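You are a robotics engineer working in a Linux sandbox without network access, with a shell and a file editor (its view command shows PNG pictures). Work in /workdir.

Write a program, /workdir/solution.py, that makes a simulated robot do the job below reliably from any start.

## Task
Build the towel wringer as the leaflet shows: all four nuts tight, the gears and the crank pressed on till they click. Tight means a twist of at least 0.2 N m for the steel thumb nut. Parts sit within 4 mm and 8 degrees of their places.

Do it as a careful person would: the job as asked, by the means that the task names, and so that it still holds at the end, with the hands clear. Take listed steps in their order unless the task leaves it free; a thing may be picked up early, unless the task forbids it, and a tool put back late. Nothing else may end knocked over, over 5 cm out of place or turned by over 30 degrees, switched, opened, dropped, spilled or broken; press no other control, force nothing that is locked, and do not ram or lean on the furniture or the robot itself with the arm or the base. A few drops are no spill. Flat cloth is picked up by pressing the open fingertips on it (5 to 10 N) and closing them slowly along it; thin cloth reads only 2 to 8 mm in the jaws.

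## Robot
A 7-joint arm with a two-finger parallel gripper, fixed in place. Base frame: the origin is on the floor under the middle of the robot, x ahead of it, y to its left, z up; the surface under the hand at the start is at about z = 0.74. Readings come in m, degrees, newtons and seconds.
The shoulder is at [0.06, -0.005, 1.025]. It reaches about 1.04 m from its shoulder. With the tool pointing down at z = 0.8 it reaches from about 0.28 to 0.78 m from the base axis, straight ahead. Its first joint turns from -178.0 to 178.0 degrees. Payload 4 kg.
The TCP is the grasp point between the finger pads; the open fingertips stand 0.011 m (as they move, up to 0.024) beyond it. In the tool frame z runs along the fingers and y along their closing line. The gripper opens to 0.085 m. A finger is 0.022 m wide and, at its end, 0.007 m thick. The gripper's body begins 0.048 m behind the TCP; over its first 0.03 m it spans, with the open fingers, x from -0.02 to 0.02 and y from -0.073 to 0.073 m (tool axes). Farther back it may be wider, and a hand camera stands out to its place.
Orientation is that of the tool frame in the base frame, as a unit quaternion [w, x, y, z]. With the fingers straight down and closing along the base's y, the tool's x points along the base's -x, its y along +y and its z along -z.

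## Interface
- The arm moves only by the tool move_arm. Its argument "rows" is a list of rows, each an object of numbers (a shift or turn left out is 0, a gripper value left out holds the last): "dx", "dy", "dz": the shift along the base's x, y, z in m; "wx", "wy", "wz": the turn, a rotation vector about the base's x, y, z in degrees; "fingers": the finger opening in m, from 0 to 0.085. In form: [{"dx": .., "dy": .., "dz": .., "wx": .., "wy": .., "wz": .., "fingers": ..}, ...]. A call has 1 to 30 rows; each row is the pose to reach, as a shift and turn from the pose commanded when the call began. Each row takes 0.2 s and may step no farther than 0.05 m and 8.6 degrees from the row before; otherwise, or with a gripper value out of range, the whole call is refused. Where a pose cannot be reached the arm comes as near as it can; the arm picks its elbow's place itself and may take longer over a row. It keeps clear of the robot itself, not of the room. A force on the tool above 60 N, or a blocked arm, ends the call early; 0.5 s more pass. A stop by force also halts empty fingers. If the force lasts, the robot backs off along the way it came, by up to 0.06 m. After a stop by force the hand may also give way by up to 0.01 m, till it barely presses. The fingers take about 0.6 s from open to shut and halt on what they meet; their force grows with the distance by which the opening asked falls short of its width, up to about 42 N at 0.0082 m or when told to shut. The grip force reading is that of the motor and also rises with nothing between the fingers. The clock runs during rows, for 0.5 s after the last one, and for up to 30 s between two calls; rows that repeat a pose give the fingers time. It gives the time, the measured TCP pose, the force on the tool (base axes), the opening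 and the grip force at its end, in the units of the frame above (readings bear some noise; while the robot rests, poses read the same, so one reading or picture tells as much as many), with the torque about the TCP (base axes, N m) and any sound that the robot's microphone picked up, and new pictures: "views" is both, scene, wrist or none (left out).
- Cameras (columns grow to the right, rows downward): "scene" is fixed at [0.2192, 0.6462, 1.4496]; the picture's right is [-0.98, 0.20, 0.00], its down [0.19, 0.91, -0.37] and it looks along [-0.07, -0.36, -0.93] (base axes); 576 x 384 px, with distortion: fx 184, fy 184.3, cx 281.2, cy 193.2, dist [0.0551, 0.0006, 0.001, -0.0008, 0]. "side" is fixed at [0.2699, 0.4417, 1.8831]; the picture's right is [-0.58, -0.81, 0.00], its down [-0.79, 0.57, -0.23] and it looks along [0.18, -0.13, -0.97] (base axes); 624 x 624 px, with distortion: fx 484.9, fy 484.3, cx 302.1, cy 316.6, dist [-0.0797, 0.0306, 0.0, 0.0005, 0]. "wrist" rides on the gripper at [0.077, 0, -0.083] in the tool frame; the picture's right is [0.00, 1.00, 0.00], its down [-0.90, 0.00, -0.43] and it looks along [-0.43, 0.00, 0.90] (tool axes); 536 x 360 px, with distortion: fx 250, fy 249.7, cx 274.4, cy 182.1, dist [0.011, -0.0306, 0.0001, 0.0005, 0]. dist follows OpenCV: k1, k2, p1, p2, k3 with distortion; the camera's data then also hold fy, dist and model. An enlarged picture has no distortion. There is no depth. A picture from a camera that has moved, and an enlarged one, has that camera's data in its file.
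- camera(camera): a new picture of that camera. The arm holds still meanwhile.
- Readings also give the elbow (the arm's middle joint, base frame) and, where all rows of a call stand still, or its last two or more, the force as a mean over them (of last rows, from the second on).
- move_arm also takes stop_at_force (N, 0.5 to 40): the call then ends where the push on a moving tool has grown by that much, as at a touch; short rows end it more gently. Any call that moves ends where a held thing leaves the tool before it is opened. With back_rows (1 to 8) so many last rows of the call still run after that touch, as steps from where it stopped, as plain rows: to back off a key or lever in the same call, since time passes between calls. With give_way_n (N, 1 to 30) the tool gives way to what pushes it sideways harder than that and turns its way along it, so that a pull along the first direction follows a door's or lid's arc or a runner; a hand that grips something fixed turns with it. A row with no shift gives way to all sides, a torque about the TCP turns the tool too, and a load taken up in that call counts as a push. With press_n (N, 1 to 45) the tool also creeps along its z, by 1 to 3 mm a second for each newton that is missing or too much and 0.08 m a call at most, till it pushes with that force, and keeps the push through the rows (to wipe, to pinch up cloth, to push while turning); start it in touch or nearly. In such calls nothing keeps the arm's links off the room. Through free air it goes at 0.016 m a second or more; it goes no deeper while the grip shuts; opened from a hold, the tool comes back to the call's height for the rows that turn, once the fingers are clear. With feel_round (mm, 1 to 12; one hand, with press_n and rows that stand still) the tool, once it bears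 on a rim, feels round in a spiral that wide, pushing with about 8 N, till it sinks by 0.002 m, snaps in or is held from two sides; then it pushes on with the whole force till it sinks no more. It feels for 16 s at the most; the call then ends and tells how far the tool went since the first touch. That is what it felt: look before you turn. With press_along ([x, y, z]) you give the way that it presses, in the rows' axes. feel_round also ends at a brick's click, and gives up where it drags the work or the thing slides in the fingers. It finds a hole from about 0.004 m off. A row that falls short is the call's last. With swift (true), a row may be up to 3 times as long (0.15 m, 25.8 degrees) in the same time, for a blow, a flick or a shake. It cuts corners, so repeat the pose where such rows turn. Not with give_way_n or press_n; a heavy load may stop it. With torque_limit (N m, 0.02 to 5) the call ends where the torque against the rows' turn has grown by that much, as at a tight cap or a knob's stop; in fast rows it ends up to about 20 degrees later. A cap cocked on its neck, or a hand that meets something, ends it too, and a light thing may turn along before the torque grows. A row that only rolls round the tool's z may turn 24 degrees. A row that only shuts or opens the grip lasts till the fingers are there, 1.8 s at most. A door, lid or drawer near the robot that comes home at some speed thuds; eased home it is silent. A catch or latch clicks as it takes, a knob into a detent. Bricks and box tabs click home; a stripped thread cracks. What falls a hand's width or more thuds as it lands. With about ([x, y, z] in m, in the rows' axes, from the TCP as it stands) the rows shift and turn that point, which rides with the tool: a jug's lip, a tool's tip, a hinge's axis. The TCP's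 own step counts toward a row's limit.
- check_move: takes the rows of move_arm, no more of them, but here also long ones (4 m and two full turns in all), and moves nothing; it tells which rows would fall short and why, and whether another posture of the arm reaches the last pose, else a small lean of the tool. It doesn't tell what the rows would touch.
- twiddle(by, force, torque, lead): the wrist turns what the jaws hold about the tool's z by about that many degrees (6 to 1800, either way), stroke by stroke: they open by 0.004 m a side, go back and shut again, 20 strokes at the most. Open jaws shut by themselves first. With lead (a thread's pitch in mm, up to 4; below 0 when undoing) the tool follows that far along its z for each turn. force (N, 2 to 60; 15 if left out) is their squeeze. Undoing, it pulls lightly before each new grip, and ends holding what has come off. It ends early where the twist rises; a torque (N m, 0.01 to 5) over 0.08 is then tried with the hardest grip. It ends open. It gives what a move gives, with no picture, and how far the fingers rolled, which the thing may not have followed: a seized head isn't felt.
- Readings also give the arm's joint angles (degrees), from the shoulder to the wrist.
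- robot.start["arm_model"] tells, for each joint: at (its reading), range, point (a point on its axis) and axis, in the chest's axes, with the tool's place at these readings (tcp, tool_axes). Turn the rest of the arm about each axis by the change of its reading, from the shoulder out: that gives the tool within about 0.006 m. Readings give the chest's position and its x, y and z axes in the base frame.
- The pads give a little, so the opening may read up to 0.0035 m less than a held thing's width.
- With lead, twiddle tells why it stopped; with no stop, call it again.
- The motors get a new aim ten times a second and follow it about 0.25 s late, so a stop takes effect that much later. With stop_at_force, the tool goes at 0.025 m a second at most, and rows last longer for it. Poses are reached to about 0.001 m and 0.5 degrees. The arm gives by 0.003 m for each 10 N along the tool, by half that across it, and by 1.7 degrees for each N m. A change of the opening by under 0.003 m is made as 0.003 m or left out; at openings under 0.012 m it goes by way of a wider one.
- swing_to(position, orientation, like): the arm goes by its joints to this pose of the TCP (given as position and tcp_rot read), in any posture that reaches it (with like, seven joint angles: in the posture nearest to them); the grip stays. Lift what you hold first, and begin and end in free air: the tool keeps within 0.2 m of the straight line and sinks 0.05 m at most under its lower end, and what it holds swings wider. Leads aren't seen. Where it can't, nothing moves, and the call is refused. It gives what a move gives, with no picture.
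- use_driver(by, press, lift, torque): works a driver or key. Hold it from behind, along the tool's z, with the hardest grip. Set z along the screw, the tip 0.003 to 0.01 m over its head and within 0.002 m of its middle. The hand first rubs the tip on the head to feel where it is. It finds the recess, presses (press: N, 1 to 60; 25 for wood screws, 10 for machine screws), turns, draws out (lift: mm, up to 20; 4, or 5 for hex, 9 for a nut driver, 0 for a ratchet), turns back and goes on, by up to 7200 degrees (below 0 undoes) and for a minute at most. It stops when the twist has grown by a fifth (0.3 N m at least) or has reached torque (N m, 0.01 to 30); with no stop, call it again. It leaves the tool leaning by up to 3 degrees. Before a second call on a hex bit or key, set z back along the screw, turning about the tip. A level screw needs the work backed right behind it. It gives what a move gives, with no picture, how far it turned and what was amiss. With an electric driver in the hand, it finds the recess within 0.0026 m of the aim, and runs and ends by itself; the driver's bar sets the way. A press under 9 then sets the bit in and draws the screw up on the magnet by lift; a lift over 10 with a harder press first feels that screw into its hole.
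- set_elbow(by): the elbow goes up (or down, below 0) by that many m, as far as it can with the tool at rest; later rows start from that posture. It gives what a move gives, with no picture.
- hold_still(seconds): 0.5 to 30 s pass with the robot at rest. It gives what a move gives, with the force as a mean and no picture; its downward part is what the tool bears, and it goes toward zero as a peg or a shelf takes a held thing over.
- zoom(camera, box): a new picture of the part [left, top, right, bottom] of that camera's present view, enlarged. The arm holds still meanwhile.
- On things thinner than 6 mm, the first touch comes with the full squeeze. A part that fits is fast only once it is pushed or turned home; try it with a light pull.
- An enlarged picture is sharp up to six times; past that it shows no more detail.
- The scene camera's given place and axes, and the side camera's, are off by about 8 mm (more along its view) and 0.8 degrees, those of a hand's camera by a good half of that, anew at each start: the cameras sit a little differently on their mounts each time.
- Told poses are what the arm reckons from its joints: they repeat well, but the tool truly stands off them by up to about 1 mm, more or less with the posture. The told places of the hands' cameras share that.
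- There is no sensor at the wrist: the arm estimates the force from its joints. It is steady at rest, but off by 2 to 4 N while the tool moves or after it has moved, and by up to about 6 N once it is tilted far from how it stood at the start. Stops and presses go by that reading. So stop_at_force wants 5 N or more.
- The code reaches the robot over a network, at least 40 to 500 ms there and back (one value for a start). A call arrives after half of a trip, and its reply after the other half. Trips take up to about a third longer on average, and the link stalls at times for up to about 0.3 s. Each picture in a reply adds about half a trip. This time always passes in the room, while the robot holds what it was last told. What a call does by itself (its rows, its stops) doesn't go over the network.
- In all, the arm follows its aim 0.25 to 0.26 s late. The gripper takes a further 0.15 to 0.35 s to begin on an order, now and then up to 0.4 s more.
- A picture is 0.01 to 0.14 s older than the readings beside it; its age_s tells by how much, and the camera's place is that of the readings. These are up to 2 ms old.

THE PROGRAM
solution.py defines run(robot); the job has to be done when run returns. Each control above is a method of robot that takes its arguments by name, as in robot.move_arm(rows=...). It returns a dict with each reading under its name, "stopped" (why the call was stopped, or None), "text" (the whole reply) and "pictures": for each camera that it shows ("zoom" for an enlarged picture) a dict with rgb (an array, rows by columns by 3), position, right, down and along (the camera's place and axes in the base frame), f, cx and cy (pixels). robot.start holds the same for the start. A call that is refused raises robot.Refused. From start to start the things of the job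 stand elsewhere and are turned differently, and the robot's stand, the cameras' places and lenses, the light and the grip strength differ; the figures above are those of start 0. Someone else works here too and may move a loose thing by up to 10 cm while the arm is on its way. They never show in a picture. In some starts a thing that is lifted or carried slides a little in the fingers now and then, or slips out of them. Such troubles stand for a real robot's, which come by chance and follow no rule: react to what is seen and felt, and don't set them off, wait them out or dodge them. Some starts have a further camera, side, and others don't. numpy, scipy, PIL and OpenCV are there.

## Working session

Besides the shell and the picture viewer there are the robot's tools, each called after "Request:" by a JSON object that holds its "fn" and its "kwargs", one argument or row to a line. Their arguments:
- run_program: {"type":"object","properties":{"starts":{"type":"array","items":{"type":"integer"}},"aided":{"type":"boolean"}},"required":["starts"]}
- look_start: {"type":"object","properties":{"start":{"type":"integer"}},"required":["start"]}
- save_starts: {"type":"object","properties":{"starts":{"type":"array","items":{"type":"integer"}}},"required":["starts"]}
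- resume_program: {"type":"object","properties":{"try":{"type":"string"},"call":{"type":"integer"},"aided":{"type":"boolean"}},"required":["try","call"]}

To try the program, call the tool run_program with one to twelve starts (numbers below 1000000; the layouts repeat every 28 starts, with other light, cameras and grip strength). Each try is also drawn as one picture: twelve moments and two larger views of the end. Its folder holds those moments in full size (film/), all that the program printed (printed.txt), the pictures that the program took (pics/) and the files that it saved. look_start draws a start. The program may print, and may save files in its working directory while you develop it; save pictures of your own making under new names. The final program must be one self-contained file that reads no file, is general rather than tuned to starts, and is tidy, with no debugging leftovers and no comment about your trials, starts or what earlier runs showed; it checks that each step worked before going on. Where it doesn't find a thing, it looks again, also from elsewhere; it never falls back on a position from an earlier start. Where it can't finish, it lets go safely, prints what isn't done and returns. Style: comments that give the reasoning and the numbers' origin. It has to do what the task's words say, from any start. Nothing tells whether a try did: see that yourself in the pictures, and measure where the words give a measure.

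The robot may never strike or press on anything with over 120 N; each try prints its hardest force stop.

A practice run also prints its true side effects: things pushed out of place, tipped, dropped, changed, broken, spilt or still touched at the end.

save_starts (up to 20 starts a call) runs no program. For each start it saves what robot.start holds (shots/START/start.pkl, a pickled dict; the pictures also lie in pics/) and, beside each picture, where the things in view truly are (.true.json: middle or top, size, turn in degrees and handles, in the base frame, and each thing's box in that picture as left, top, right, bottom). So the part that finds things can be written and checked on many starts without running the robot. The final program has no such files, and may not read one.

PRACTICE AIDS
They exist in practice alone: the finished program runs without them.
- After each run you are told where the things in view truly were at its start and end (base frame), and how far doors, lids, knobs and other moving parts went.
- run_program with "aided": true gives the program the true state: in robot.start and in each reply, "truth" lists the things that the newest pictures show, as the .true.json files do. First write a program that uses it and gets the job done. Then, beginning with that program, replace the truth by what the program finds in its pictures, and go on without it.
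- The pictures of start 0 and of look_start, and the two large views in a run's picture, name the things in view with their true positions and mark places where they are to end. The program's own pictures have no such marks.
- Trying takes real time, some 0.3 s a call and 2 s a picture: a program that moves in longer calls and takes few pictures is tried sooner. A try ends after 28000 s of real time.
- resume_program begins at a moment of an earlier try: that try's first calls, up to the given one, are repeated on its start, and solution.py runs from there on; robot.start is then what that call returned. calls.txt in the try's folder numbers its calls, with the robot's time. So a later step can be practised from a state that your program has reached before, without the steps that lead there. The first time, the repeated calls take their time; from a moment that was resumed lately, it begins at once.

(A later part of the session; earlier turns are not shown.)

```bash
cd /workdir && cat src/g_look.py
```

```text
# ---------------------------------------------------------------------------------------------
# Getting about and finding things.
# ---------------------------------------------------------------------------------------------

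BUMP = 15                               # N; well over the drift of the force reading
BERTH = 18                              # mm that a fast move keeps from all things
SURE = 0.22                             # edge support times colour likeness that counts as seen


class Scout:
    """Moves the hand through free air, and keeps the scene up to date with the hand's camera."""

    def __init__(self, robot):
        self.robot, self.arm, self.scene = robot, Arm(robot), Scene()
        self.held, self.hold = None, None       # the thing in the fingers, and its pose there
        self.mount = np.eye(4)
        picture = robot.camera(camera="wrist")["pictures"]["wrist"]
        # Above the fingers, most of the first picture is table.
        self.white = np.median(picture["rgb"][60:240].reshape(-1, 3), axis=0)
        self.lens = View(picture, self.mount, self.white)
        self.camera = inv(self.arm.pose) @ self.lens.told

    def load(self, pose):
        return [(self.held.kind.shape, pose @ self.hold)] if self.held else []

    def clearance(self, pose, enough):
        """How far the hand and its load keep from all else at a pose, up to enough."""
        return self.scene.room(hand_bodies(pose, self.arm.opening) + self.load(pose), self.held,
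                               enough=enough)

    def passable(self, poses, margin):
        return all(self.clearance(pose, margin) >= margin for pose in poses)

    def sweeps_free(self, *postures, margin=BERTH):
        return all(self.passable(map(tool_pose, sweep(*leg)), margin)
                   for leg in zip(postures, postures[1:]))

    def open_to(self, opening):
        if not self.held and abs(opening - self.arm.opening) > 1.5:
            self.arm.grip(opening)

    def above(self, pose, joints, height, margin=BERTH):
        """A posture like joints at a height, with a free straight way to a pose; None if none."""
        tightest = self.clearance(pose, 2) - 1
        for option in raised(pose, height, np.sign(joints[5]) or 1):
            way = between(pose, tool_pose(option), 12)
            # The wrist's two rolls may trade against each other, but neither can go round.
            if (np.abs(option - joints).max() < 120 and self.passable(way[-1:], margin)
                    and self.passable(way, tightest)):
                return option
        return None

    def route(self, goal, joints):
        """Postures, from above the tool to above a pose, between which the arm can swing freely."""
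        ups, overs = [], []
        for height in self.scene.table + np.arange(70, 440, 30):
            for options, end in ((ups, (self.arm.aim, self.arm.joints)), (overs, (goal, joints))):
                option = self.above(*end, height)
                options += [] if option is None else [option]
            if ups and overs and self.sweeps_free(ups[-1], overs[-1]):
                return ups[-1], overs[-1]
        # No height will do by itself, so wider and wider detours are tried.
        dice = np.random.default_rng(0)
        for width in np.linspace(0.3, 1.5, 300) if ups and overs else ():
            up, over = dice.choice(ups), dice.choice(overs)
            via = (up + over) / 2 + width * dice.normal(size=7) * (10, 15, 0, 20, 30, 25, 40)
            if allowed(via) and via[3] > STRAIGHTEST_ELBOW and self.sweeps_free(up, via, over):
                return up, via, over
        raise Trouble("there is no free way")

    def travel(self, goal):
        """Go up, over and down to a pose, no higher than the things on the way ask for."""
        arm, joints = self.arm, best_posture(goal)
        if joints is None:
            raise Trouble("a pose is out of reach")
        if np.abs(joints - arm.joints).max() < 30:
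            if self.passable(between(arm.aim, goal, 12), 60):
                return self.freely(arm.move(goal))
            if self.passable(between(arm.aim, goal, 12), 3):
                return self.ease(goal)
        up, *onward = self.route(goal, joints)
        log("route", len(onward), tool_pose(up)[2, 3] - self.scene.table)
        if norm((tool_pose(up) - arm.aim)[:3, 3]) > 2:
            self.freely(arm.move(tool_pose(up), 20))
        if not self.sweeps_free(arm.joints, onward[0], margin=BERTH - 6):
            onward.insert(0, up)        # the elbow has wandered, and is set right first
        for joints in onward:
            self.freely(arm.swing(joints))
        if norm((goal - arm.aim)[:3, 3]) > 2:
            self.ease(goal)

    def ease(self, goal):
        """Go straight to a pose near things, slowly enough to stop at an unforeseen touch."""
        start = self.arm.aim
        if self.arm.move(goal, 15, stop_at_force=BUMP):
            stopped = self.arm.reply["stopped"]
            self.arm.move(between(self.arm.aim, start, 15)[0], 5)
            self.freely(stopped)
        self.arm.trim()

    @staticmethod
    def freely(stopped):
        if stopped:
            raise Trouble(f"a move through free air ended early ({stopped})")

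    def pixel_of(self, point):
        self.lens.pose = self.arm.pose @ self.camera @ self.mount
        self.lens.hand = hand_bodies(self.arm.pose, self.arm.opening)[:1]
        return self.lens.project(point)

    def picture(self, target=None, radius=0):
        """A new view; with a target, enlarged to radius mm round it (six times at most)."""
        if target is None:
            picture = self.robot.camera(camera="wrist")["pictures"]["wrist"]
        else:
            middle, size = self.pixel_of(target), self.lens.size
            half = np.minimum(max(30, radius * self.lens.scale(target)) * size / size[1], size / 2)
            middle = np.clip(middle, half, size - half)
            box = np.r_[middle - half, middle + half].tolist()
            picture = self.robot.zoom(camera="wrist", box=box)["pictures"]["zoom"]
        view = View(picture, self.mount, self.white)
        view.hand = hand_bodies(self.arm.pose, self.arm.opening)[:1]
        return view

    def past(self, views, *left_out):
        """The views, knowing that all things but those left out may hide something."""
        for view in views:
            view.blockers = self.scene.bodies(*left_out)
        return views

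    def overview(self, bearing, radius):
        """A look at the table from 440 mm above it, where the hand clears all that stands there."""
        eye = around_shoulder(np.clip(bearing, -88, 88), 410 + 0.29 * radius, self.scene.table + 440)
        return looking(eye, around_shoulder(bearing, radius, self.scene.table))

    def find_frame(self):
        """Find the frame, and calibrate the camera's mount and the table's height on it."""
        guesses, rest = [], shift(z=self.scene.table)
        self.arm.grip(WIDE_OPEN)
        for bearing, enough in ((25, 0.55), (60, 0.3), (-10, 0.2), (-45, 0.12), (-75, 0.12)):
            self.freely(self.arm.swing(posture(self.overview(bearing, 520))))
            view = self.picture()
            guesses += [(score * likeness([view], FRAME, pose), pose)
                        for score, pose in scan(view, FRAME, rest)]
            score, pose = max(guesses, key=first, default=(0, None))
            log("frame", score)
            if score > enough:
                break
        else:
            raise Trouble("the frame is not to be seen")
        middle = apply(pose, 110 * Z)
        bearing, radius = from_shoulder(middle)
        views, pad_views = [], []
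        for aside, nearer, roll in ((24, 90, 0), (0, 80, 75), (0, 30, 0), (-24, 90, 0), (0, 80, -75)):
            eyes = [around_shoulder(bearing + share * aside, max(420, radius - nearer) + out,
                                    self.scene.table + 420)
                    for share in (1, 0.7, 0.4) for out in (0, 30, 60, 90)]
            postures = [posture(looking(eye, middle, share * roll)) for share in (1, 0.6) for eye in eyes]
            joints = next((joints for joints in postures if joints is not None), None)
            if joints is not None:
                self.freely(self.arm.swing(joints))
                pad_views.append((self.picture(apply(self.arm.pose, -8 * Z), 40), self.arm.pose))
                pad_views[-1][0].hand = []
                views += [self.picture(apply(pose, (s * UPRIGHT_X, 0, 120)), 95) for s in SIDES]
        self.mount, pose = calibrate(views, FRAME.shape, pose, PAD_FACES, pad_views)
        pose, support = fit(views, FRAME.shape, pose, (1, 1, 0.1, 0.02, 0.02, 1), (1,))
        log("mount", self.mount[:3, 3], rotvec_of(self.mount), pose[:3, 3], heading(pose[:, 0]), support, len(views))
        if support < SURE:
            raise Trouble("the frame does not look as expected")
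        self.scene.table, self.scene.frame = pose[2, 3], Thing(FRAME, pose)
        self.scene.things.append(self.scene.frame)

    def close_up(self, thing, views=(), doubt=ON_TABLE, reaches=(5, 3, 2, 1.2, 0.8)):
        """Fit a thing in a new enlarged view and the given ones: its pose, score and all views."""
        kind = thing.kind
        views = self.past([*views, self.picture(thing.centre, kind.shape.radius + 6)], thing)
        if kind is CRANK:
            doubt = np.maximum(doubt, (0, 0, 0.7, 3, 3, 0))     # it lies on its hub and handle
        pose, _ = fit(views, kind.shape, thing.pose, doubt, reaches)
        _, support = fit(views[-1:], kind.shape, pose, doubt, ())
        log("close_up", kind.name, pose[:3, 3], (pose - thing.pose)[:3, 3], rotvec_of(pose @ inv(thing.pose)), "%.2f %.2f" % (support, likeness(views[-1:], kind, pose)))
        return pose, support, views

    def confirm(self, thing, stands):
        """Refine and score a guess in an enlarged view, from the stand that shows it best."""
        outline = apply(thing.pose, thing.kind.shape.corners)

        def merit(stand):
            return (stand[1].sees(outline, 10).mean() - norm(stand[1].eye - thing.centre) / 1500
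                    + 0.03 * (norm((stand[0] - self.arm.pose)[:3, 3]) < 5))

        stand = max(stands, key=merit)[0]
        if norm((stand - self.arm.pose)[:3, 3]) > 5:
            self.travel(stand)
        thing.pose, support, views = self.close_up(thing)
        score = support * likeness(views, thing.kind, thing.pose) ** 0.6
        if score > SURE and thing.kind in SHAFT_ENDS:
            end, ways = SHAFT_ENDS[thing.kind], [thing.pose, thing.pose @ turn(180 * X)]
            shown = [fit([self.picture(apply(way, end.centre), 30)], end, way, [0.3] * 6, (1,))[1]
                     for way in ways]
            log("ends", np.array(shown))
            thing.pose = ways[int(np.argmax(shown))]
            score *= max(shown) > min(shown) + 0.1
        return score

    def search(self, kinds, stands, fallen=False):
        """Add to the scene those missing things of the kinds that the stands' views show."""
        scene = self.scene
        for kind in kinds:
            if len(scene.of(kind)) == kind.count:
                continue
            rests = [shift(z=scene.table) @ rest for rest in kind.laid + kind.rests * fallen]
            tried = []
            for hint, pose in candidates(self.past([view for _, view in stands]), kind, rests):
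                thing = Thing(kind, pose)
                plain = sum(score > 2 * SURE for score, _ in tried)
                if hint < 0.15 or len(scene.of(kind)) + plain >= kind.count:
                    break
                near = [score for score, other in tried if norm(thing.centre - other.centre) < 15]
                if scene.admits(thing) and len(near) < 2 and sum(near) < 2 * SURE:
                    log("candidate", kind.name, "%.2f" % hint, thing.centre)
                    tried.append((hint if kind is LEAFLET else self.confirm(thing, stands), thing))
            for score, thing in sorted(tried, key=first, reverse=True):
                if score > 1.4 * SURE and len(scene.of(kind)) < kind.count and scene.admits(thing):
                    scene.things.append(thing)
                    if kind in FIXTURES and not fallen:
                        scene.fixtures.append((FIXTURES[kind], thing.pose))

    def look_from(self, places):
        """The stands (tool pose, view) of overviews at those (bearing, radius) that can be got at."""
        stands = []
        for pose in itertools.starmap(self.overview, places):
            if posture(pose) is not None and self.passable([pose], BERTH):
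                self.travel(pose)
                self.open_to(WIDE_OPEN)
                view = self.picture()
                view.hand += self.load(self.arm.pose)
                stands.append((self.arm.pose, view))
        return stands

    def missing(self, kinds=KINDS):
        return [kind for kind in kinds if len(self.scene.of(kind)) < kind.count]

    def survey(self, kinds=KINDS, fallen=False):
        """Look over the whole table for what is missing, then again from farther out."""
        bearing, _ = from_shoulder(self.scene.frame.centre)
        rounds = ([(aside, 420) for aside in (-66, -44, -22, 0, 22, 44)]
                  + [(aside, 700) for aside in (32, 10, -12, -36)],
                  [(aside, 620) for aside in (-55, -25, 0, 20)]
                  + [(aside, 350) for aside in (33, 11, -11, -33, -55)])
        for places in rounds:
            if self.missing(kinds):
                stands = self.look_from([(bearing + aside, out) for aside, out in places])
                self.search(kinds, stands, fallen)
```

```bash
cd /workdir && cat src/d_arm.py src/e_scene.py
```

```text
# ---------------------------------------------------------------------------------------------
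# The arm and the hand.
# ---------------------------------------------------------------------------------------------

# The lengths follow from robot.start["arm_model"]; the limits are its ranges less a reserve.
SHOULDER = np.array([60.0, 0.0, 1025.0])
UPPER_ARM, FOREARM, WRIST_TO_TCP = 420.8, 314.3, 309.5
JOINT_LIMITS = np.array([93, 120, 170, 140, 167, 112, 167])     # the first: short of the mast
STRAIGHTEST_ELBOW = 12
STEEPEST_UPPER_ARM = 6      # upright, the first and third joints wander against each other

# The hand camera's nominal pose in the tool frame, for choosing where to look from.
CAMERA = from_axes(Y, (-0.903, 0, -0.429), (-0.429, 0, 0.903), (77, 0, -83))
FINGERS_DOWN = turn(180 * X)
WIDE_OPEN = 85


class Trouble(Exception):
    """A step did not work out; the message tells what was seen or felt."""


def fingertip(opening):
    """How far the fingertips stand beyond the TCP: they swing on links 57 mm long."""
    return 24 - 57.15 * (0.9945 - np.sqrt(1 - ((opening / 2 - 6) / 57.15) ** 2))


@lru_cache(maxsize=None)
def finger_shape(opening):
    tip, half = fingertip(opening), opening / 2
    return Shape([*mirrored((-11, 11), (half, half + 7.5), (tip - 38, tip)),
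                  *mirrored((-8, 8), (half + 7, half + 15), (tip - 38, tip - 6)),
                  *mirrored((-14, 14), (half + 1, half + 32), (tip - 64, tip - 36)),
                  *mirrored((-20, 20), (0.6 * half, 62 + 0.13 * opening), (-110, tip - 59)),
                  slab(20, 40, -110, -68)], step=5)


# The gripping faces of the open fingers, as the camera shows them.
PAD_FACES = Shape(mirrored((-11, 11), (42.85, 42.9), (-26.5, 10.9)), step=1)


# The gripper's base, the wrist, and the camera housings on it.
WRIST_SHAPE = Shape([*lathe((-90, 39), (-135, 39), (-135, 48), (-360, 48)),
                     Box((38, 100), (-13, 13), (-130, -80)), Box((38, 80), (-47, 47), (-176, -137)),
                     Box((-54, -38), (-17, 17), (-136, -99))], step=10)


def tool_pose(joints):
    pose = shift(*SHOULDER)
    for angle, axis, link in zip(joints, (Z, Y, -Z, Y, -Z, Y, -Z),
                                 (0, UPPER_ARM, 0, FOREARM, 0, WRIST_TO_TCP, 0)):
        pose = pose @ turn(angle * axis) @ shift(z=link)
    return pose @ turn(180 * Z)


def allowed(joints):
    # Bent the other way, the wrist is kept near straight: getting farther takes a wide sweep.
    return np.all(np.abs(joints) <= JOINT_LIMITS) and joints[1] > STEEPEST_UPPER_ARM and joints[5] > -45


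def posture(pose, bend=1):
    """Joint angles for a tool pose, elbow up and wrist bent to the side bend; None if none."""
    wrist = pose[:3, 3] - WRIST_TO_TCP * pose[:3, 2] - SHOULDER
    cos = (wrist @ wrist - UPPER_ARM ** 2 - FOREARM ** 2) / (2 * UPPER_ARM * FOREARM)
    if abs(cos) > np.cos(np.radians(STRAIGHTEST_ELBOW)):
        return None
    bearing, elbow = heading(wrist), np.degrees(np.arccos(cos))
    shoulder = (heading((wrist[2], norm(wrist[:2])))
                - heading((UPPER_ARM + FOREARM * cos, FOREARM * np.sqrt(1 - cos ** 2))))
    rest = (turn(bearing * Z) @ turn((shoulder + elbow) * Y))[:3, :3].T @ pose[:3, :3]
    joints = np.array([bearing, shoulder, 0, elbow, -heading(bend * rest[:, 2]),
                       bend * angle_between(rest[:, 2], Z), heading(bend * rest[2])])
    return joints if allowed(joints) else None


def strain(joints):
    """How awkward a posture is: near a limit, with a stretched elbow or a straight wrist."""
    return (np.sum((joints / JOINT_LIMITS) ** 8) + max(0, 1.6 - joints[3] / 25)
            + max(0, 3 - abs(joints[5]) / 8) + 3 * (joints[5] < 0))


def best_posture(pose):
    """The posture with the wrist bent the usual way, else the other one, else None."""
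    usual = posture(pose)
    return posture(pose, -1) if usual is None else usual


def follows(joints, poses):
    """Whether the arm gets from a posture (or None) through near poses without a leap of a joint."""
    for pose in poses if joints is not None else ():
        before, joints = joints, posture(pose, np.sign(joints[5]) or 1)
        if joints is None or np.abs(joints - before).max() > 50:
            return False
    return joints is not None


def between(start, end, step, turn_step=8.0):
    """Poses evenly spaced on the straight way after start, up to end."""
    move, rotvec = end[:3, 3] - start[:3, 3], rotvec_of(end @ inv(start))
    count = max(1, int(np.ceil(max(norm(move) / step, norm(rotvec) / turn_step))))
    return [shift(*move * k / count) @ turn(rotvec * k / count, start[:3, 3]) @ start
            for k in range(1, count + 1)]


def sweep(start, end):
    """Postures 2.5 degrees apart on the line in the joints from start to end."""
    return np.linspace(start, end, 2 + int(np.abs(end - start).max() / 2.5))


class Arm:
    """The robot's calls, in mm and poses.

    Rows count from the pose last commanded, which is not told, and round which the arm scatters
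    by 0.3 mm. It is kept in aim: taken from the reading where the robot has set it itself, and
    then bettered by the mean of further readings.
    """

    def __init__(self, robot):
        self.robot, self.reply = robot, robot.start
        self.aim, self.readings = self.pose, 1
        self.heard = ""

    @property
    def pose(self):
        pose = shift(*1000 * np.array(self.reply["position"]))
        pose[:3, :3] = Rotation.from_quat(np.roll(self.reply["tcp_rot"], -1)).as_matrix()
        return pose

    @property
    def joints(self):
        return np.array(self.reply["joint angles"])

    @property
    def opening(self):
        return 1000 * self.reply["width"]

    def call(self, name, **arguments):
        """Make a call that moves the arm; gives why it was stopped, or None."""
        try:
            self.reply = getattr(self.robot, name)(**arguments)
        except self.robot.Refused as refusal:
            raise Trouble(f"{name} was refused: {refusal}") from None
        self.aim, self.readings = self.pose, 1
        self.heard += str(self.reply.get("heard", ""))
        return self.reply["stopped"]

    def trim(self):
        """Count the last reading toward aim; the tool must stand free."""
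        self.readings = min(self.readings + 1, 4)
        miss = np.r_[(self.pose - self.aim)[:3, 3], rotvec_of(self.pose @ inv(self.aim))]
        miss /= self.readings
        self.aim = shift(*miss[:3]) @ turn(miss[3:], self.aim[:3, 3]) @ self.aim

    def follow(self, poses, opening=None, **options):
        for done in range(0, len(poses), 30):
            part, rows, readings = poses[done:done + 30], [], self.readings
            for pose in part:
                values = np.r_[(pose - self.aim)[:3, 3] / 1000, rotvec_of(pose @ inv(self.aim))]
                rows.append(dict(zip(("dx", "dy", "dz", "wx", "wy", "wz"), values.tolist())))
                if opening is not None:
                    rows[-1]["fingers"] = float(min(opening, WIDE_OPEN)) / 1000
            if self.call("move_arm", rows=rows, **options):
                break
            if set(options) <= {"stop_at_force", "torque_limit"}:
                self.aim, self.readings = part[-1], readings
        return self.reply["stopped"]

    def move(self, pose, step=30, turn_step=8.0, **options):
        """Go straight to a pose, step mm a row; the last row is doubled to let the arm settle."""
        return self.follow(between(self.aim, pose, step, turn_step) + [pose], **options)

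    def grip(self, opening):
        self.follow([self.aim], opening)

    def swing(self, joints):
        """Go to a posture on a line in the joints."""
        poses = [tool_pose(step) for step in sweep(self.joints, joints)]
        # swing_to keeps to that line only where the tool neither strays nor dips much on it.
        stray = np.array([pose[:3, 3] for pose in poses])
        stray -= np.linspace(stray[0], stray[-1], len(stray))
        if norm(stray, axis=1).max() > 150 or stray[:, 2].min() < -35:
            return self.swing((self.joints + joints) / 2) or self.swing(joints)
        quaternion = np.roll(Rotation.from_matrix(poses[-1][:3, :3]).as_quat(), 1)
        try:
            return self.call("swing_to", position=(poses[-1][:3, 3] / 1000).tolist(),
                             orientation=quaternion.tolist(), like=joints.tolist())
        except Trouble:
            # Rows take the tool the same way, but leave the elbow's place to the arm.
            return self.follow([pose for start, end in zip([self.aim] + poses[1:], poses[1:])
                                for pose in between(start, end, 30)] + poses[-1:])


# ---------------------------------------------------------------------------------------------
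# What stands where, and the ways between.
# ---------------------------------------------------------------------------------------------

class Thing:
    def __init__(self, kind, pose):
        self.kind, self.pose = kind, pose
        self.built_in = None        # its pose in the frame's axes, once it is there

    @property
    def centre(self):
        return apply(self.pose, self.kind.shape.centre)


def gap(bodies, others, enough=30.0):
    """The least distance between two lists of (shape, pose), up to enough."""
    for one, two in itertools.product(bodies, others):
        apart = norm(apply(one[1], one[0].centre) - apply(two[1], two[0].centre))
        if apart < one[0].radius + two[0].radius + max(enough, 0):
            for (shape, pose), (other, other_pose) in ((one, two), (two, one)):
                points = apply(inv(pose) @ other_pose, other.feelers)
                near = np.all(np.abs(points - shape.centre) < shape.half + max(enough, 0), axis=1)
                if near.any():
                    enough = min(enough, shape.distance(points[near]).min())
    return enough


def depth_in(outline, points):
    """How far inside a convex outline on the table each point is."""
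    return -np.max(points[:, :2] @ outline.equations[:, :2].T + outline.equations[:, 2], axis=1)


def hand_bodies(pose, opening):
    return [(finger_shape(round(opening)), pose), (WRIST_SHAPE, pose)]


def around_shoulder(bearing, radius, height):
    return apply(turn(bearing * Z), (radius, 0, height)) + SHOULDER * (1, 1, 0)


def from_shoulder(point):
    """A point's bearing and level distance from the shoulder."""
    return heading(point - SHOULDER), norm((point - SHOULDER)[:2])


def looking(eye, target, roll=0):
    """The tool pose for a look from eye at target; unrolled, the camera is on the far side."""
    along = unit(target - eye)
    right = unit(np.cross(np.cross(along, np.cross(eye - SHOULDER, Z)), along))
    return from_axes(right, np.cross(along, right), along, eye) @ turn(roll * Z) @ inv(CAMERA)


def raised(pose, height, bend):
    """Postures for a pose taken up to a height: straight up first, then farther and farther aside."""
    out = unit((apply(pose, -WRIST_TO_TCP * Z) - SHOULDER) * (1, 1, 0))
    ways = [0 * out, -10 * out] + [far * apply(turn(angle * Z), out) for far in (25, 50, 90, 150)
                                   for angle in (180, 0, 135, -135, 90, -90)]
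    for way in ways if height > pose[2, 3] else ways[:1]:
        joints = posture(shift(*way[:2], max(0, height - pose[2, 3])) @ pose, bend)
        if joints is not None:
            yield joints


class Scene:
    def __init__(self):
        self.table = 740.0
        self.things = []
        # (shape, pose) of the robot's column, and later of the racks and of the leaflet's prop
        self.fixtures = [(Shape(lathe((-285, 120), (150, 120)), step=20), shift(*SHOULDER))]
        self.frame = None
        self.extent = None      # the outline of where the kit lay at first
        self.bounds = None      # the outline that the hand keeps within, for fear of walls

    def fence(self):
        centres = np.array([thing.centre for thing in self.things])
        self.extent = ConvexHull(np.vstack([ring(at, Z, 1, np.inf)[0] for at in centres])[:, :2])
        self.bounds = ConvexHull(np.vstack([ring(SHOULDER, Z, 420, 50)[0]] + [
            ring(at, Z, 160, 50)[0] for at in centres])[:, :2])

    def of(self, kind):
        return [thing for thing in self.things if thing.kind is kind]

    def bodies(self, *left_out):
        return [(thing.kind.shape, thing.pose) for thing in self.things if thing not in left_out]

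    def move(self, thing, pose):
        thing.pose = pose
        for other in self.things:
            if thing is self.frame and other.built_in is not None:
                other.pose = pose @ other.built_in

    def admits(self, thing):
        """Whether a new thing's place is not taken by a known one."""
        others = self.bodies() + self.fixtures * (thing.kind not in FIXTURES)
        return (gap([(thing.kind.shape, thing.pose)], others, 1) > -2
                and all(norm(thing.centre - other.centre) > 12 for other in self.things))

    def room(self, bodies, *left_out, enough=30.0):
        """How far some bodies keep from the table and from all on it, up to enough."""
        corners = np.vstack([apply(pose, shape.corners) for shape, pose in bodies])
        if self.bounds:
            enough = min(enough, depth_in(self.bounds, corners).min())
        return gap(bodies, self.bodies(*left_out) + self.fixtures,
                   min(enough, corners[:, 2].min() - self.table))
```

```bash
cd /workdir && cat src/f_grasp.py src/h_work.py
```

```text
# ---------------------------------------------------------------------------------------------
# Where the parts go, and how to hold them for it.
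# ---------------------------------------------------------------------------------------------

class Seat:
    """A part's place in the frame's axes; the gears are at the frame's +x end.

    The part comes in against the direction out, and can first catch on something entry mm from
    home. Where the hand can't follow it all the way, it may slide the last drop mm by itself.
    The last thread mm are screwed.
    """

    def __init__(self, kind, pose, entry, drop=0, thread=0, out=Z):
        self.kind, self.pose, self.out = kind, pose, out
        self.entry, self.drop, self.thread = entry, drop, thread


LOWER_SHAFT, UPPER_SHAFT = shift(z=82.5) @ turn(90 * Y), shift(z=126.5) @ turn(90 * Y)

# In the leaflet's order. The heights are the parts' sizes added up.
SEATS = [Seat(PAN, shift(z=12), 3),
         *[Seat(BLOCK, shift(s * UPRIGHT_X, 0, 65), 88, drop=24) for s in SIDES],
         Seat(LOWER_ROLLER, LOWER_SHAFT, 30),
         *[Seat(BOARD, shift(0, s * PEG_Y, 95), 13) for s in SIDES],
         Seat(UPPER_ROLLER, UPPER_SHAFT, 36),
         *[Seat(SADDLE, shift(s * UPRIGHT_X, 0, 138), 15, drop=10) for s in SIDES],
         *[Seat(SPRING, shift(s * UPRIGHT_X, 0, 152), 10) for s in SIDES],
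         Seat(BRIDGE, shift(z=180), 22),
         *[Seat(NUT, shift(*at, 188), 14, thread=6) for at in STUDS],
         Seat(GEAR, shift(113) @ LOWER_SHAFT, 31, out=X),
         Seat(GEAR, shift(113) @ UPPER_SHAFT, 12, out=X),
         Seat(CRANK, shift(127.5) @ LOWER_SHAFT, 16, out=X)]

Grasp = namedtuple("Grasp", "pose width point cost")    # pose: the tool's, in the part's axes
# The part's pose, the tool's in its axes, and the mm by which the fingers open and the part falls.
Station = namedtuple("Station", "pose tool play drop")
Plan = namedtuple("Plan", "cost thing grasp pick place")


def pinches(point, closing, approach, width, depths, cost=0.0, leans=range(-180, 180, 15),
            lean_cost=0.02, lead=0):
    """Grasps round a point: leaning about the closing line, with the tips depths beyond it.

    On a low part, leaning pads go on by up to lead mm, so that their lowest corners bear on it.
    """
    grasps = []
    for side, lean, (rank, depth) in itertools.product(SIDES, leans, enumerate(depths)):
        pose = (from_axes(np.cross(side * closing, approach), side * closing, approach, point)
                @ shift(lead * np.sin(np.radians(2 * lean))) @ turn(lean * Y)
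                @ shift(z=depth - fingertip(width)))
        grasps.append(Grasp(pose, width, np.array(point, float),
                            cost + 0.5 * rank + lean_cost * min(abs(lean), 60)))
    return grasps


def bar_pinches(middle, along, approach, width, depths, offsets, rolls=(0,)):
    """Grasps across a long part, best near its middle and with one end in the camera's view."""
    grasps = []
    for offset, roll in itertools.product(offsets, rolls):
        rolled = apply(turn(roll * along), approach)
        deeper = np.add(depths, width / 2 * np.sin(np.radians(abs(roll))))      # for the upper finger
        for grasp in pinches(middle + offset * along, np.cross(rolled, along), rolled, width, deeper,
                             abs(offset) / 30 + abs(roll) / 3, range(-50, 51, 10), 0.01):
            ends = apply(inv(grasp.pose @ CAMERA), middle + np.outer(SIDES, 110 * along))
            shown = np.any(np.abs(ends[:, 1]) < 0.66 * ends[:, 2])
            grasps.append(grasp._replace(cost=grasp.cost + 2 * (not shown)))
    return grasps


GRASPS = {
    PAN: bar_pinches(11 * Z, X, -Z, 54, (2, -2), (0, 15, 30)),
    BLOCK: (pinches(13 * Z, X, -Z, 23, (-2, 4)) + pinches(13 * Z, Y, -Z, 34, (4, -2), 1)
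            + pinches(13 * Z, Z, X, 26, (4, -2), 1)),
    LOWER_ROLLER: bar_pinches(3 * Z, Z, X, 44, (12, 7), (0, 10, -10)),
    UPPER_ROLLER: bar_pinches(0 * Z, Z, X, 44, (12, 7), (0, 10, -10)),
    BOARD: bar_pinches(4 * Z, X, -Z, 44, (8, 5, 2), (0, 20, 35, 90), (0, 5, -5, 10, -10, 15, -15)),
    SADDLE: pinches(9.3 * Z, X, -Z, 23, (2, -1)) + pinches(9.3 * Z, Y, -Z, 34, (4, -1), 1),
    SPRING: pinches(13 * Z, X, -Z, 17.5, (3, -1)),
    BRIDGE: bar_pinches(4 * Z, X, -Z, 32, (8, 5, 2, -1), (0, 15, 28)),
    NUT: pinches(7.5 * Z, X, -Z, 25.5, (3, 0, -3)),
    GEAR: pinches(5 * Z, X, -Z, 44, (3, 0, -2.5, -6), lead=8),
    CRANK: (pinches(8 * Z, Y, -Z, 22, (3, 1, -2), lead=8)
            + pinches(61 * X + 30 * Z, X, -Z, 18.5, (8, 4, 1), 1)),
}


def likes(kind, pose):
    """The poses in which a kind looks the same as in this one."""
    return [pose @ turn(angle * Z) for angle in range(0, 360, kind.period or 10)]


def reaches(poses, grasp):
    """(effort, part's pose) for those of the poses at which the arm can hold the grasp."""
    found = []
    for pose in poses:
        tool = pose @ grasp.pose
        joints = best_posture(tool) if tool[2, 2] < -0.2 else None
        if joints is not None:
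            found.append((strain(joints) + 1 + tool[2, 2] + 3 * abs(tool[2, 1]), pose))
    return sorted(found, key=first)


def finger_play(scene, thing, pose, tool, width, way, plays):
    """By how much the fingers can be open round a thing and on the way off it; None if not at all."""
    if (scene.room(hand_bodies(tool, width), thing, enough=2) < 1.2
            or not follows(best_posture(tool), [shift(*share * way) @ tool for share in (0.3, 0.6, 1)])):
        return None
    for play in plays:
        if (gap(hand_bodies(tool, width + play), [(thing.kind.shape, pose)], 2) >= 1.5
                and all(scene.room(hand_bodies(shift(*share * way) @ tool, width + play), thing,
                                   enough=2) >= 1.2 for share in (0, 0.1, 0.25, 0.45, 0.7, 1))):
            return play
    return None


def picks_of(scene, thing, grasp, reached):
    """(effort, Station) for those of the reached poses at which the fingers get at a thing."""
    # A small thing in a tight spot may be taken askew: the jaws turn it square as they shut.
    skews = (0, 12, -12, 24, -24) if thing.kind in (BLOCK, SADDLE) else (0,)
    for skew, (effort, pose) in itertools.product(skews, reached):
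        tool = turn(skew * Z, apply(pose, grasp.point)) @ pose @ grasp.pose
        play = finger_play(scene, thing, pose, tool, grasp.width, -60 * tool[:3, 2],
                           np.array([14, 9, 5]) + abs(skew) / 2)
        if play:
            hand = [body for back in (0, 25, 50) for body in hand_bodies(tool @ shift(z=-back), grasp.width)]
            tight = 10 - gap(hand, scene.bodies(thing) + scene.fixtures, 10)
            yield (effort + (14 - play) / 8 + tight / 6 + abs(skew) / 2,
                   Station(pose, inv(pose) @ tool, play, 0))


def places_of(scene, thing, grasp, reached, seat):
    """(effort, Station) for those of the reached poses at which the fingers can leave a thing."""
    way = scene.frame.pose[:3, :3] @ seat.out * (seat.entry + 30) if seat else 40 * Z
    for (effort, pose), drop in itertools.product(reached, range(0, (seat.drop if seat else 0) + 1, 2)):
        held = shift(z=drop) @ pose
        play = finger_play(scene, thing, held, held @ grasp.pose, grasp.width, way, (8,))
        if play:
            yield effort + drop / 12, Station(pose, grasp.pose, play, drop)


def plan_move(scene, thing, start, goal, seat=None):
    """The best Plan to take a thing from start to goal (its seat, or a place on the table)."""
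    kind = thing.kind
    starts, goals = likes(kind, start), likes(kind, goal)
    options = []
    for grasp in GRASPS[kind]:
        # A nut is turned about the tool's z; the crank is pushed on by its hub.
        if seat and (kind is NUT and grasp.pose[2, 2] > -0.999 or kind is CRANK and grasp.point[0]):
            continue
        picks = reaches(starts, grasp)
        places = picks and reaches(goals, grasp)
        if places:
            options.append((grasp.cost + picks[0][0] + places[0][0], grasp, picks, places))
    best = None
    for hope, grasp, picks, places in sorted(options, key=first):
        if best and hope > best.cost - 0.2:
            break
        pick = min(itertools.islice(picks_of(scene, thing, grasp, picks), 3), key=first, default=None)
        place = pick and next(places_of(scene, thing, grasp, places, seat), None)
        if place and (not best or grasp.cost + pick[0] + place[0] < best.cost):
            best = Plan(grasp.cost + pick[0] + place[0], thing, grasp, pick[1], place[1])
    return best


def free_spots(scene, thing):
    """Spots in easy reach with the most room round them. Amid the kit, there is surely table."""
    spots = np.array([around_shoulder(bearing, radius, scene.table)
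                      for bearing in range(-88, 89, 4) for radius in range(400, 641, 30)])
    spots = spots[depth_in(scene.extent, spots) > 15]
    room = np.min([shape.distance(apply(inv(pose), spots + height * Z)) - height / 2
                   for shape, pose in scene.bodies(thing) + scene.fixtures for height in (5, 90)], 0)
    merit = np.minimum(room, thing.kind.shape.radius + 50) - norm(spots - thing.centre, axis=1) / 25
    chosen = []
    for spot in spots[np.argsort(-merit)]:
        if all(norm(spot - other) > 55 for other in chosen):
            chosen.append(spot)
    return chosen[:5]


def stopovers(scene, thing, rests):
    """Poses in which a thing can be put down, the handiest first."""
    kind = thing.kind
    for spot, rest in itertools.product(free_spots(scene, thing), rests):
        period = (kind.period or 1) if abs(rest[2, 2]) > 0.99 else 360
        for yaw in range(0, period, 45):
            pose = (shift(*spot) @ turn((from_shoulder(spot)[0] + yaw) * Z)
                    @ shift(*-apply(rest, kind.shape.centre)[:2]) @ rest)
            if gap([(kind.shape, pose)], scene.bodies(thing) + scene.fixtures) > 12:
                yield pose


def plan_stopover(scene, thing, seat):
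    """A Plan that puts a thing down where it can be gripped anew for its seat, or None."""
    kind = thing.kind

    def by_way_of(rests, onward):
        # The cheapest of the first few stopovers that lead on, and the costs from each that does.
        options, costs = [], []
        for pose in stopovers(scene, thing, rests):
            cost = onward(pose)
            if cost < np.inf:
                costs.append((cost, pose))
                plan = plan_move(scene, thing, thing.pose, pose)
                options += [(plan.cost + cost, plan)] if plan else []
            if len(options) == 6 or len(costs) == 16:
                break
        return min(options, key=first, default=(0, None))[1], sorted(costs, key=first)

    def cost_of(start, goal, seat=None):
        plan = plan_move(scene, thing, start, goal, seat)
        return plan.cost if plan else np.inf

    plan, lasts = by_way_of([kind.rests[len(kind.laid) - 1]],
                            lambda pose: cost_of(pose, scene.frame.pose @ seat.pose, seat))
    # What lies on its head, or with its top away from the robot, is stood up in two goes.
    return plan or by_way_of(
        [rest for rest in kind.rests if abs(rest[2, 2]) < 0.1],
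        lambda pose: min([cost + cost_of(pose, last) for cost, last in lasts[:8]], default=np.inf))[0]


# The frame is slid by a grip across both posts of one upright, with the palm above its studs.
FRAME_GRASP = Grasp(shift(UPRIGHT_X, 0, 164) @ FINGERS_DOWN, 72, np.array([UPRIGHT_X, 0, 150]), 0)
# Drawn sideways there, a plate that bears on its corners turns about this point by itself. A turn
# about any other point takes a torque that wrings the posts out of the fingers.
PIVOT = -130 * X
# The room that the wringer takes once it is built; nothing could be lifted from under its boards.
BUILT = Shape([slab(125, 92, 0, 200)], step=10)


def handy(scene, pose, spare):
    """Whether the nuts, gears and crank can be put on a frame at this pose, give or take spare mm."""
    def reached(tools):
        postures = (posture(shift(*way) @ tool) for tool in tools
                    for way in spare * np.array([X, -X, Y, -Y]))
        return all(joints is not None and joints[3] > 20 for joints in postures)

    def pushes(places, slants):
        for dip, spin in slants:
            tools = [pose @ shift(out, 0, height) @ turn(spin * X) @ turn(-dip * Y)
                     @ from_axes(Z, Y, -X, 22 * X) for out, height in places]
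            if reached(tools) and scene.room(hand_bodies(tools[0], 52), *scene.things) > 10:
                return True
        return False

    crank = [(CRANK.rough, pose @ shift(out) @ SEATS[-1].pose) for out in (0, 45)]
    return (reached(shift(*at) @ turn(from_shoulder(at)[0] * Z) @ FINGERS_DOWN
                    for at in apply(pose, [(*stud, 255) for stud in STUDS]))
            and pushes(((180, 82), (118, 82), (160, 126)), ((30, 0), (30, 25), (30, -25)))
            and pushes(((182, 82), (135, 82)), ((30, 0), (45, 0)))
            and scene.room(crank, *scene.things) > 5 + spare / 8)


def frame_grip(way):
    """The handier tool pose, in the frame's axes, for sliding it through some poses; or None."""
    options = []
    for roll in (0, 180):
        grip = FRAME_GRASP.pose @ turn(roll * Z)
        path = [posture(pose @ shift(z=up) @ grip) for pose in way for up in (0, 70)]
        if all(joints is not None for joints in path) and np.ptp(path, axis=0).max() < 180:
            options.append((max(map(strain, path)), grip))
    return min(options, key=first, default=(0, None))[1]


def plan_slide(scene):
    """The least slide that makes the frame handy: its poses, and the loose things in its way.

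    Held by one end, it is drawn lengthways, turned, and drawn again. The poses have that end at +x.
    """
    frame, best = scene.frame, None
    riding = [thing for thing in scene.things if thing is frame or thing.built_in is not None]
    small = [thing for thing in scene.things if thing.kind.shape.radius < 70 and thing not in riding]
    options = [((abs(pull) + abs(more)) / 50 + abs(angle) / 20, start, pull, angle, more)
               for start in likes(FRAME, frame.pose) for pull in range(-80, 201, 20)
               for angle in range(-60, 61, 5) for more in range(-90, 91, 30)]
    for cost, start, pull, angle, more in sorted(options, key=first):
        if best and cost > best[0]:
            break
        end = start @ shift(pull) @ turn(angle * Z, PIVOT) @ shift(more)
        if (depth_in(scene.extent, apply(end, np.outer(SIDES, UPRIGHT_X * X))).min() < -20
                or not any(handy(scene, pose, 12) for pose in likes(FRAME, end))):
            continue
        way = [start @ shift(a * pull) @ turn(b * angle * Z, PIVOT) @ shift(c * more)
               for a, b, c in np.clip((np.arange(13)[:, None] - (0, 4, 10)) / (4, 6, 2), 0, 1)]
        bodies = [(FRAME.rough, pose) for pose in way] + [(BUILT, end)]
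        if (frame_grip(way) is not None
                and gap(bodies, scene.bodies(*riding, *small) + scene.fixtures) > 10):
            blocking = [thing for thing in small if gap(bodies, [(thing.kind.shape, thing.pose)]) < 14]
            if not best or cost + 2 * len(blocking) < best[0]:
                best = cost + 2 * len(blocking), way, blocking
    if not best:
        raise Trouble("there is no room to bring the frame within reach")
    return best[1:]


# ---------------------------------------------------------------------------------------------
# Taking things and putting them down.
# ---------------------------------------------------------------------------------------------

TOUCH = 7       # N; the force reading is off by up to 4 N while the arm moves


class Handler(Scout):
    """Grips things, keeps track of how they sit in the fingers, and sets them on the table."""

    def __init__(self, robot):
        super().__init__(robot)
        self.grasp = self.pick = None       # how and where the held thing was taken
        self.gripped = None     # the pose in the fingers that the held thing is expected to keep

    def feel(self, way, step, force=TOUCH):
        """Shift the tool by way, step mm a row, or till it touches; gives the mm left to go."""
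        arm = self.arm
        end, left = arm.aim[:3, 3] + way, norm(way)
        for _ in range(4):
            before, stopped = left, arm.move(shift(*left * unit(way)) @ arm.aim, step,
                                             stop_at_force=force)
            left = (end - arm.pose[:3, 3]) @ unit(way)
            # The reading's drift can stop it too; only a real touch does so twice in one place.
            if not stopped or before - left < 1 or left < 2:
                break
            step = 1 if left < 10 else 2
        log("feel", way, "left %.1f" % left)
        return left

    def find_again(self, thing):
        """Look for a thing that is not where it was: nearby first, then all over the table."""
        bearing, radius = from_shoulder(thing.centre)
        self.scene.things.remove(thing)
        stands = self.look_from([(bearing + aside, np.clip(radius - 40, 400, 720))
                                 for aside in (12, -8)])
        self.search([thing.kind], stands, fallen=True)
        self.survey([thing.kind], fallen=True)

    def check_place(self, thing):
        thing.pose, support, _ = self.close_up(thing)
        if support < 1.5 * SURE:
            self.find_again(thing)

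    def take(self, plan):
        """Grip a thing as planned and lift it, looking at it till the fingers stand round it."""
        arm, thing, grasp, pick = self.arm, plan.thing, plan.grasp, plan.pick
        thing.pose = pick.pose
        log("take", thing.kind.name, "%.1f" % plan.cost, thing.centre, grasp.pose[:3, 3], grasp.pose[:3, 2], plan.pick.play, plan.place.drop)

        def still_there(within):
            pose, support, _ = self.close_up(thing)
            if support < SURE or norm((pose - thing.pose)[:3, 3]) > within:
                self.ease(thing.pose @ pick.tool @ shift(z=-55))
                self.find_again(thing)
                raise Trouble("it was no longer where it had been seen")
            thing.pose = pose

        self.open_to(grasp.width + pick.play)
        self.travel(thing.pose @ pick.tool @ shift(z=-55))
        still_there(7)
        tool = thing.pose @ pick.tool
        self.ease(tool @ shift(z=-35))
        left = self.feel(35 * tool[:3, 2], 4)
        still_there(2.5 + thing.kind.shape.radius / 60)
        if left > 2.5:
            self.ease(tool @ shift(z=-55))
            raise Trouble("the fingers met something on their way to it")
        arm.grip(0)
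        # The jaws centre it and square it up; along their faces it stays where it lay.
        off = apply(inv(arm.pose) @ thing.pose, grasp.point) - apply(inv(grasp.pose), grasp.point)
        self.held, self.grasp, self.pick = thing, grasp, pick
        self.hold = self.gripped = shift(*off * (1, 0, 1)) @ inv(grasp.pose)
        log("gripped", thing.kind.name, arm.opening, off)
        self.check_grip()
        self.feel(8 * Z, 2, 20)
        above = self.above(arm.aim, arm.joints, arm.aim[2, 3] + 30, 1)
        self.ease(tool @ shift(z=-55) if above is None else tool_pose(above))
        self.measure_hold()

    def holding(self):
        return self.held and -5 < self.arm.opening - self.grasp.width < 3

    def check_grip(self):
        if not self.holding():
            raise Trouble(f"the fingers read {self.arm.opening:.0f} mm, not {self.grasp.width:.0f}")

    def measure_hold(self):
        """Look how the held thing sits in the fingers; gives the views, which show more besides."""
        self.check_grip()
        thing, shape, tool = self.held, self.held.kind.shape, self.arm.pose
        if shape.radius < 70:
            views = [self.picture(apply(tool @ self.hold, shape.centre), max(42, shape.radius + 5))]
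        else:
            ends = apply(self.hold, np.outer(SIDES, 0.8 * shape.half * (shape.half > 70)))
            views = [self.picture(), self.picture(apply(tool, ends[np.argmax(ends[:, 0])]), 38)]
        self.past(views, thing)
        basis = tool @ shift(*apply(self.gripped, self.grasp.point))
        roll = 2 if thing.kind is BOARD else 0.3       # gripped aslant, a board may square itself up
        loose = min(1, 35 / shape.radius)       # the jaws square up long things well
        # One camera tells depth poorly, so the depth at which the thing was gripped holds, unless
        # the picture is clearly better explained by its having slid.
        pose, support = fit(views, shape, tool @ self.gripped, 
                            (1.2 * loose, 0.4, 0.01, roll, 0.4, 0.5 * loose), (2, 1.2, 0.8, 0.6), basis)
        # A slide goes downward along the pads' faces, and may tilt it about the closing line.
        down = unit(-tool[2, :3] * (1, 0, 1))
        basis = basis @ from_axes(np.cross(Y, down), Y, down, 0 * Z)
        local, slides = inv(basis) @ tool @ self.gripped, []
        for far, tilt in itertools.product((0, 4, 9), (0, 4, -4, 10, -10, 20, -20)):
            slid, better = fit(views, shape, basis @ motion((0, 0, far, 0, tilt, 0)) @ local,
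                               (0.3, 0.4, 3 if far else 0.01, roll, 4, 0.3), (4, 2.5, 1.5, 0.8), basis)
            change = inv(basis) @ slid @ inv(local)
            swung = np.radians(abs(rotvec_of(change)[1])) * shape.radius
            if change[2, 3] > -0.5 and max(change[2, 3], swung) > 2:
                slides.append((better, slid))
        better, slid = max(slides, key=first, default=(0, pose))
        log("hold", *[x for p, s in ((pose, support), (slid, better)) for d in [inv(basis) @ p @ inv(tool @ self.gripped) @ basis] for x in (d[:3, 3].round(1), rotvec_of(d).round(1), "%.2f" % s)], "SLID" * int(better > support + 0.08))
        if better > support + 0.08:
            pose, support, self.gripped = slid, better, inv(tool) @ slid
        if support < SURE:
            raise Trouble("it does not sit in the fingers as it should")
        self.hold, thing.pose = inv(tool) @ pose, pose
        return views

    def place_for(self, goal, seat=None):
        """The Station at goal for the thing as it now sits in the fingers, or None."""
        grasp = self.grasp._replace(pose=inv(self.gripped))
        reached = reaches(likes(self.held.kind, goal), grasp)
        return next(places_of(self.scene, self.held, grasp, reached, seat), (0, None))[1]

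    def has_slid(self):
        change = self.gripped @ self.grasp.pose
        return norm(rotvec_of(change)) > 3 or norm(change[:3, 3]) > 4

    def let_go(self, play):
        self.arm.grip(max(self.grasp.width, self.arm.opening) + play)
        self.held.pose, self.held = self.arm.pose @ self.hold, None

    def put_down(self, place=None):
        """Set the held thing down: at a planned place, else where it lay or where there is room."""
        thing, corners = self.held, self.held.kind.shape.corners
        if place is None or self.has_slid():
            goals = itertools.chain([(place or self.pick).pose],
                                    stopovers(self.scene, thing, thing.kind.rests))
            place = next(filter(None, map(self.place_for, goals)), None)
        # If the hand can't level it, it goes back the way it came, and its old place levels it.
        place = place._replace(tool=inv(self.hold)) if place else self.pick
        tool = place.pose @ place.tool
        sag = max(0, apply(place.pose, corners)[:, 2].min() - apply(tool @ self.hold, corners)[:, 2].min())
        self.travel(shift(z=30 + sag) @ tool)
        self.ease(shift(z=10 + sag) @ tool)
        self.feel(-(10.5 + sag) * Z, 1.5, TOUCH if sag < 1 else BUMP)
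        self.let_go(place.play)
        self.ease(shift(z=40) @ self.arm.aim)
        thing.pose = place.pose
        self.check_place(thing)
```

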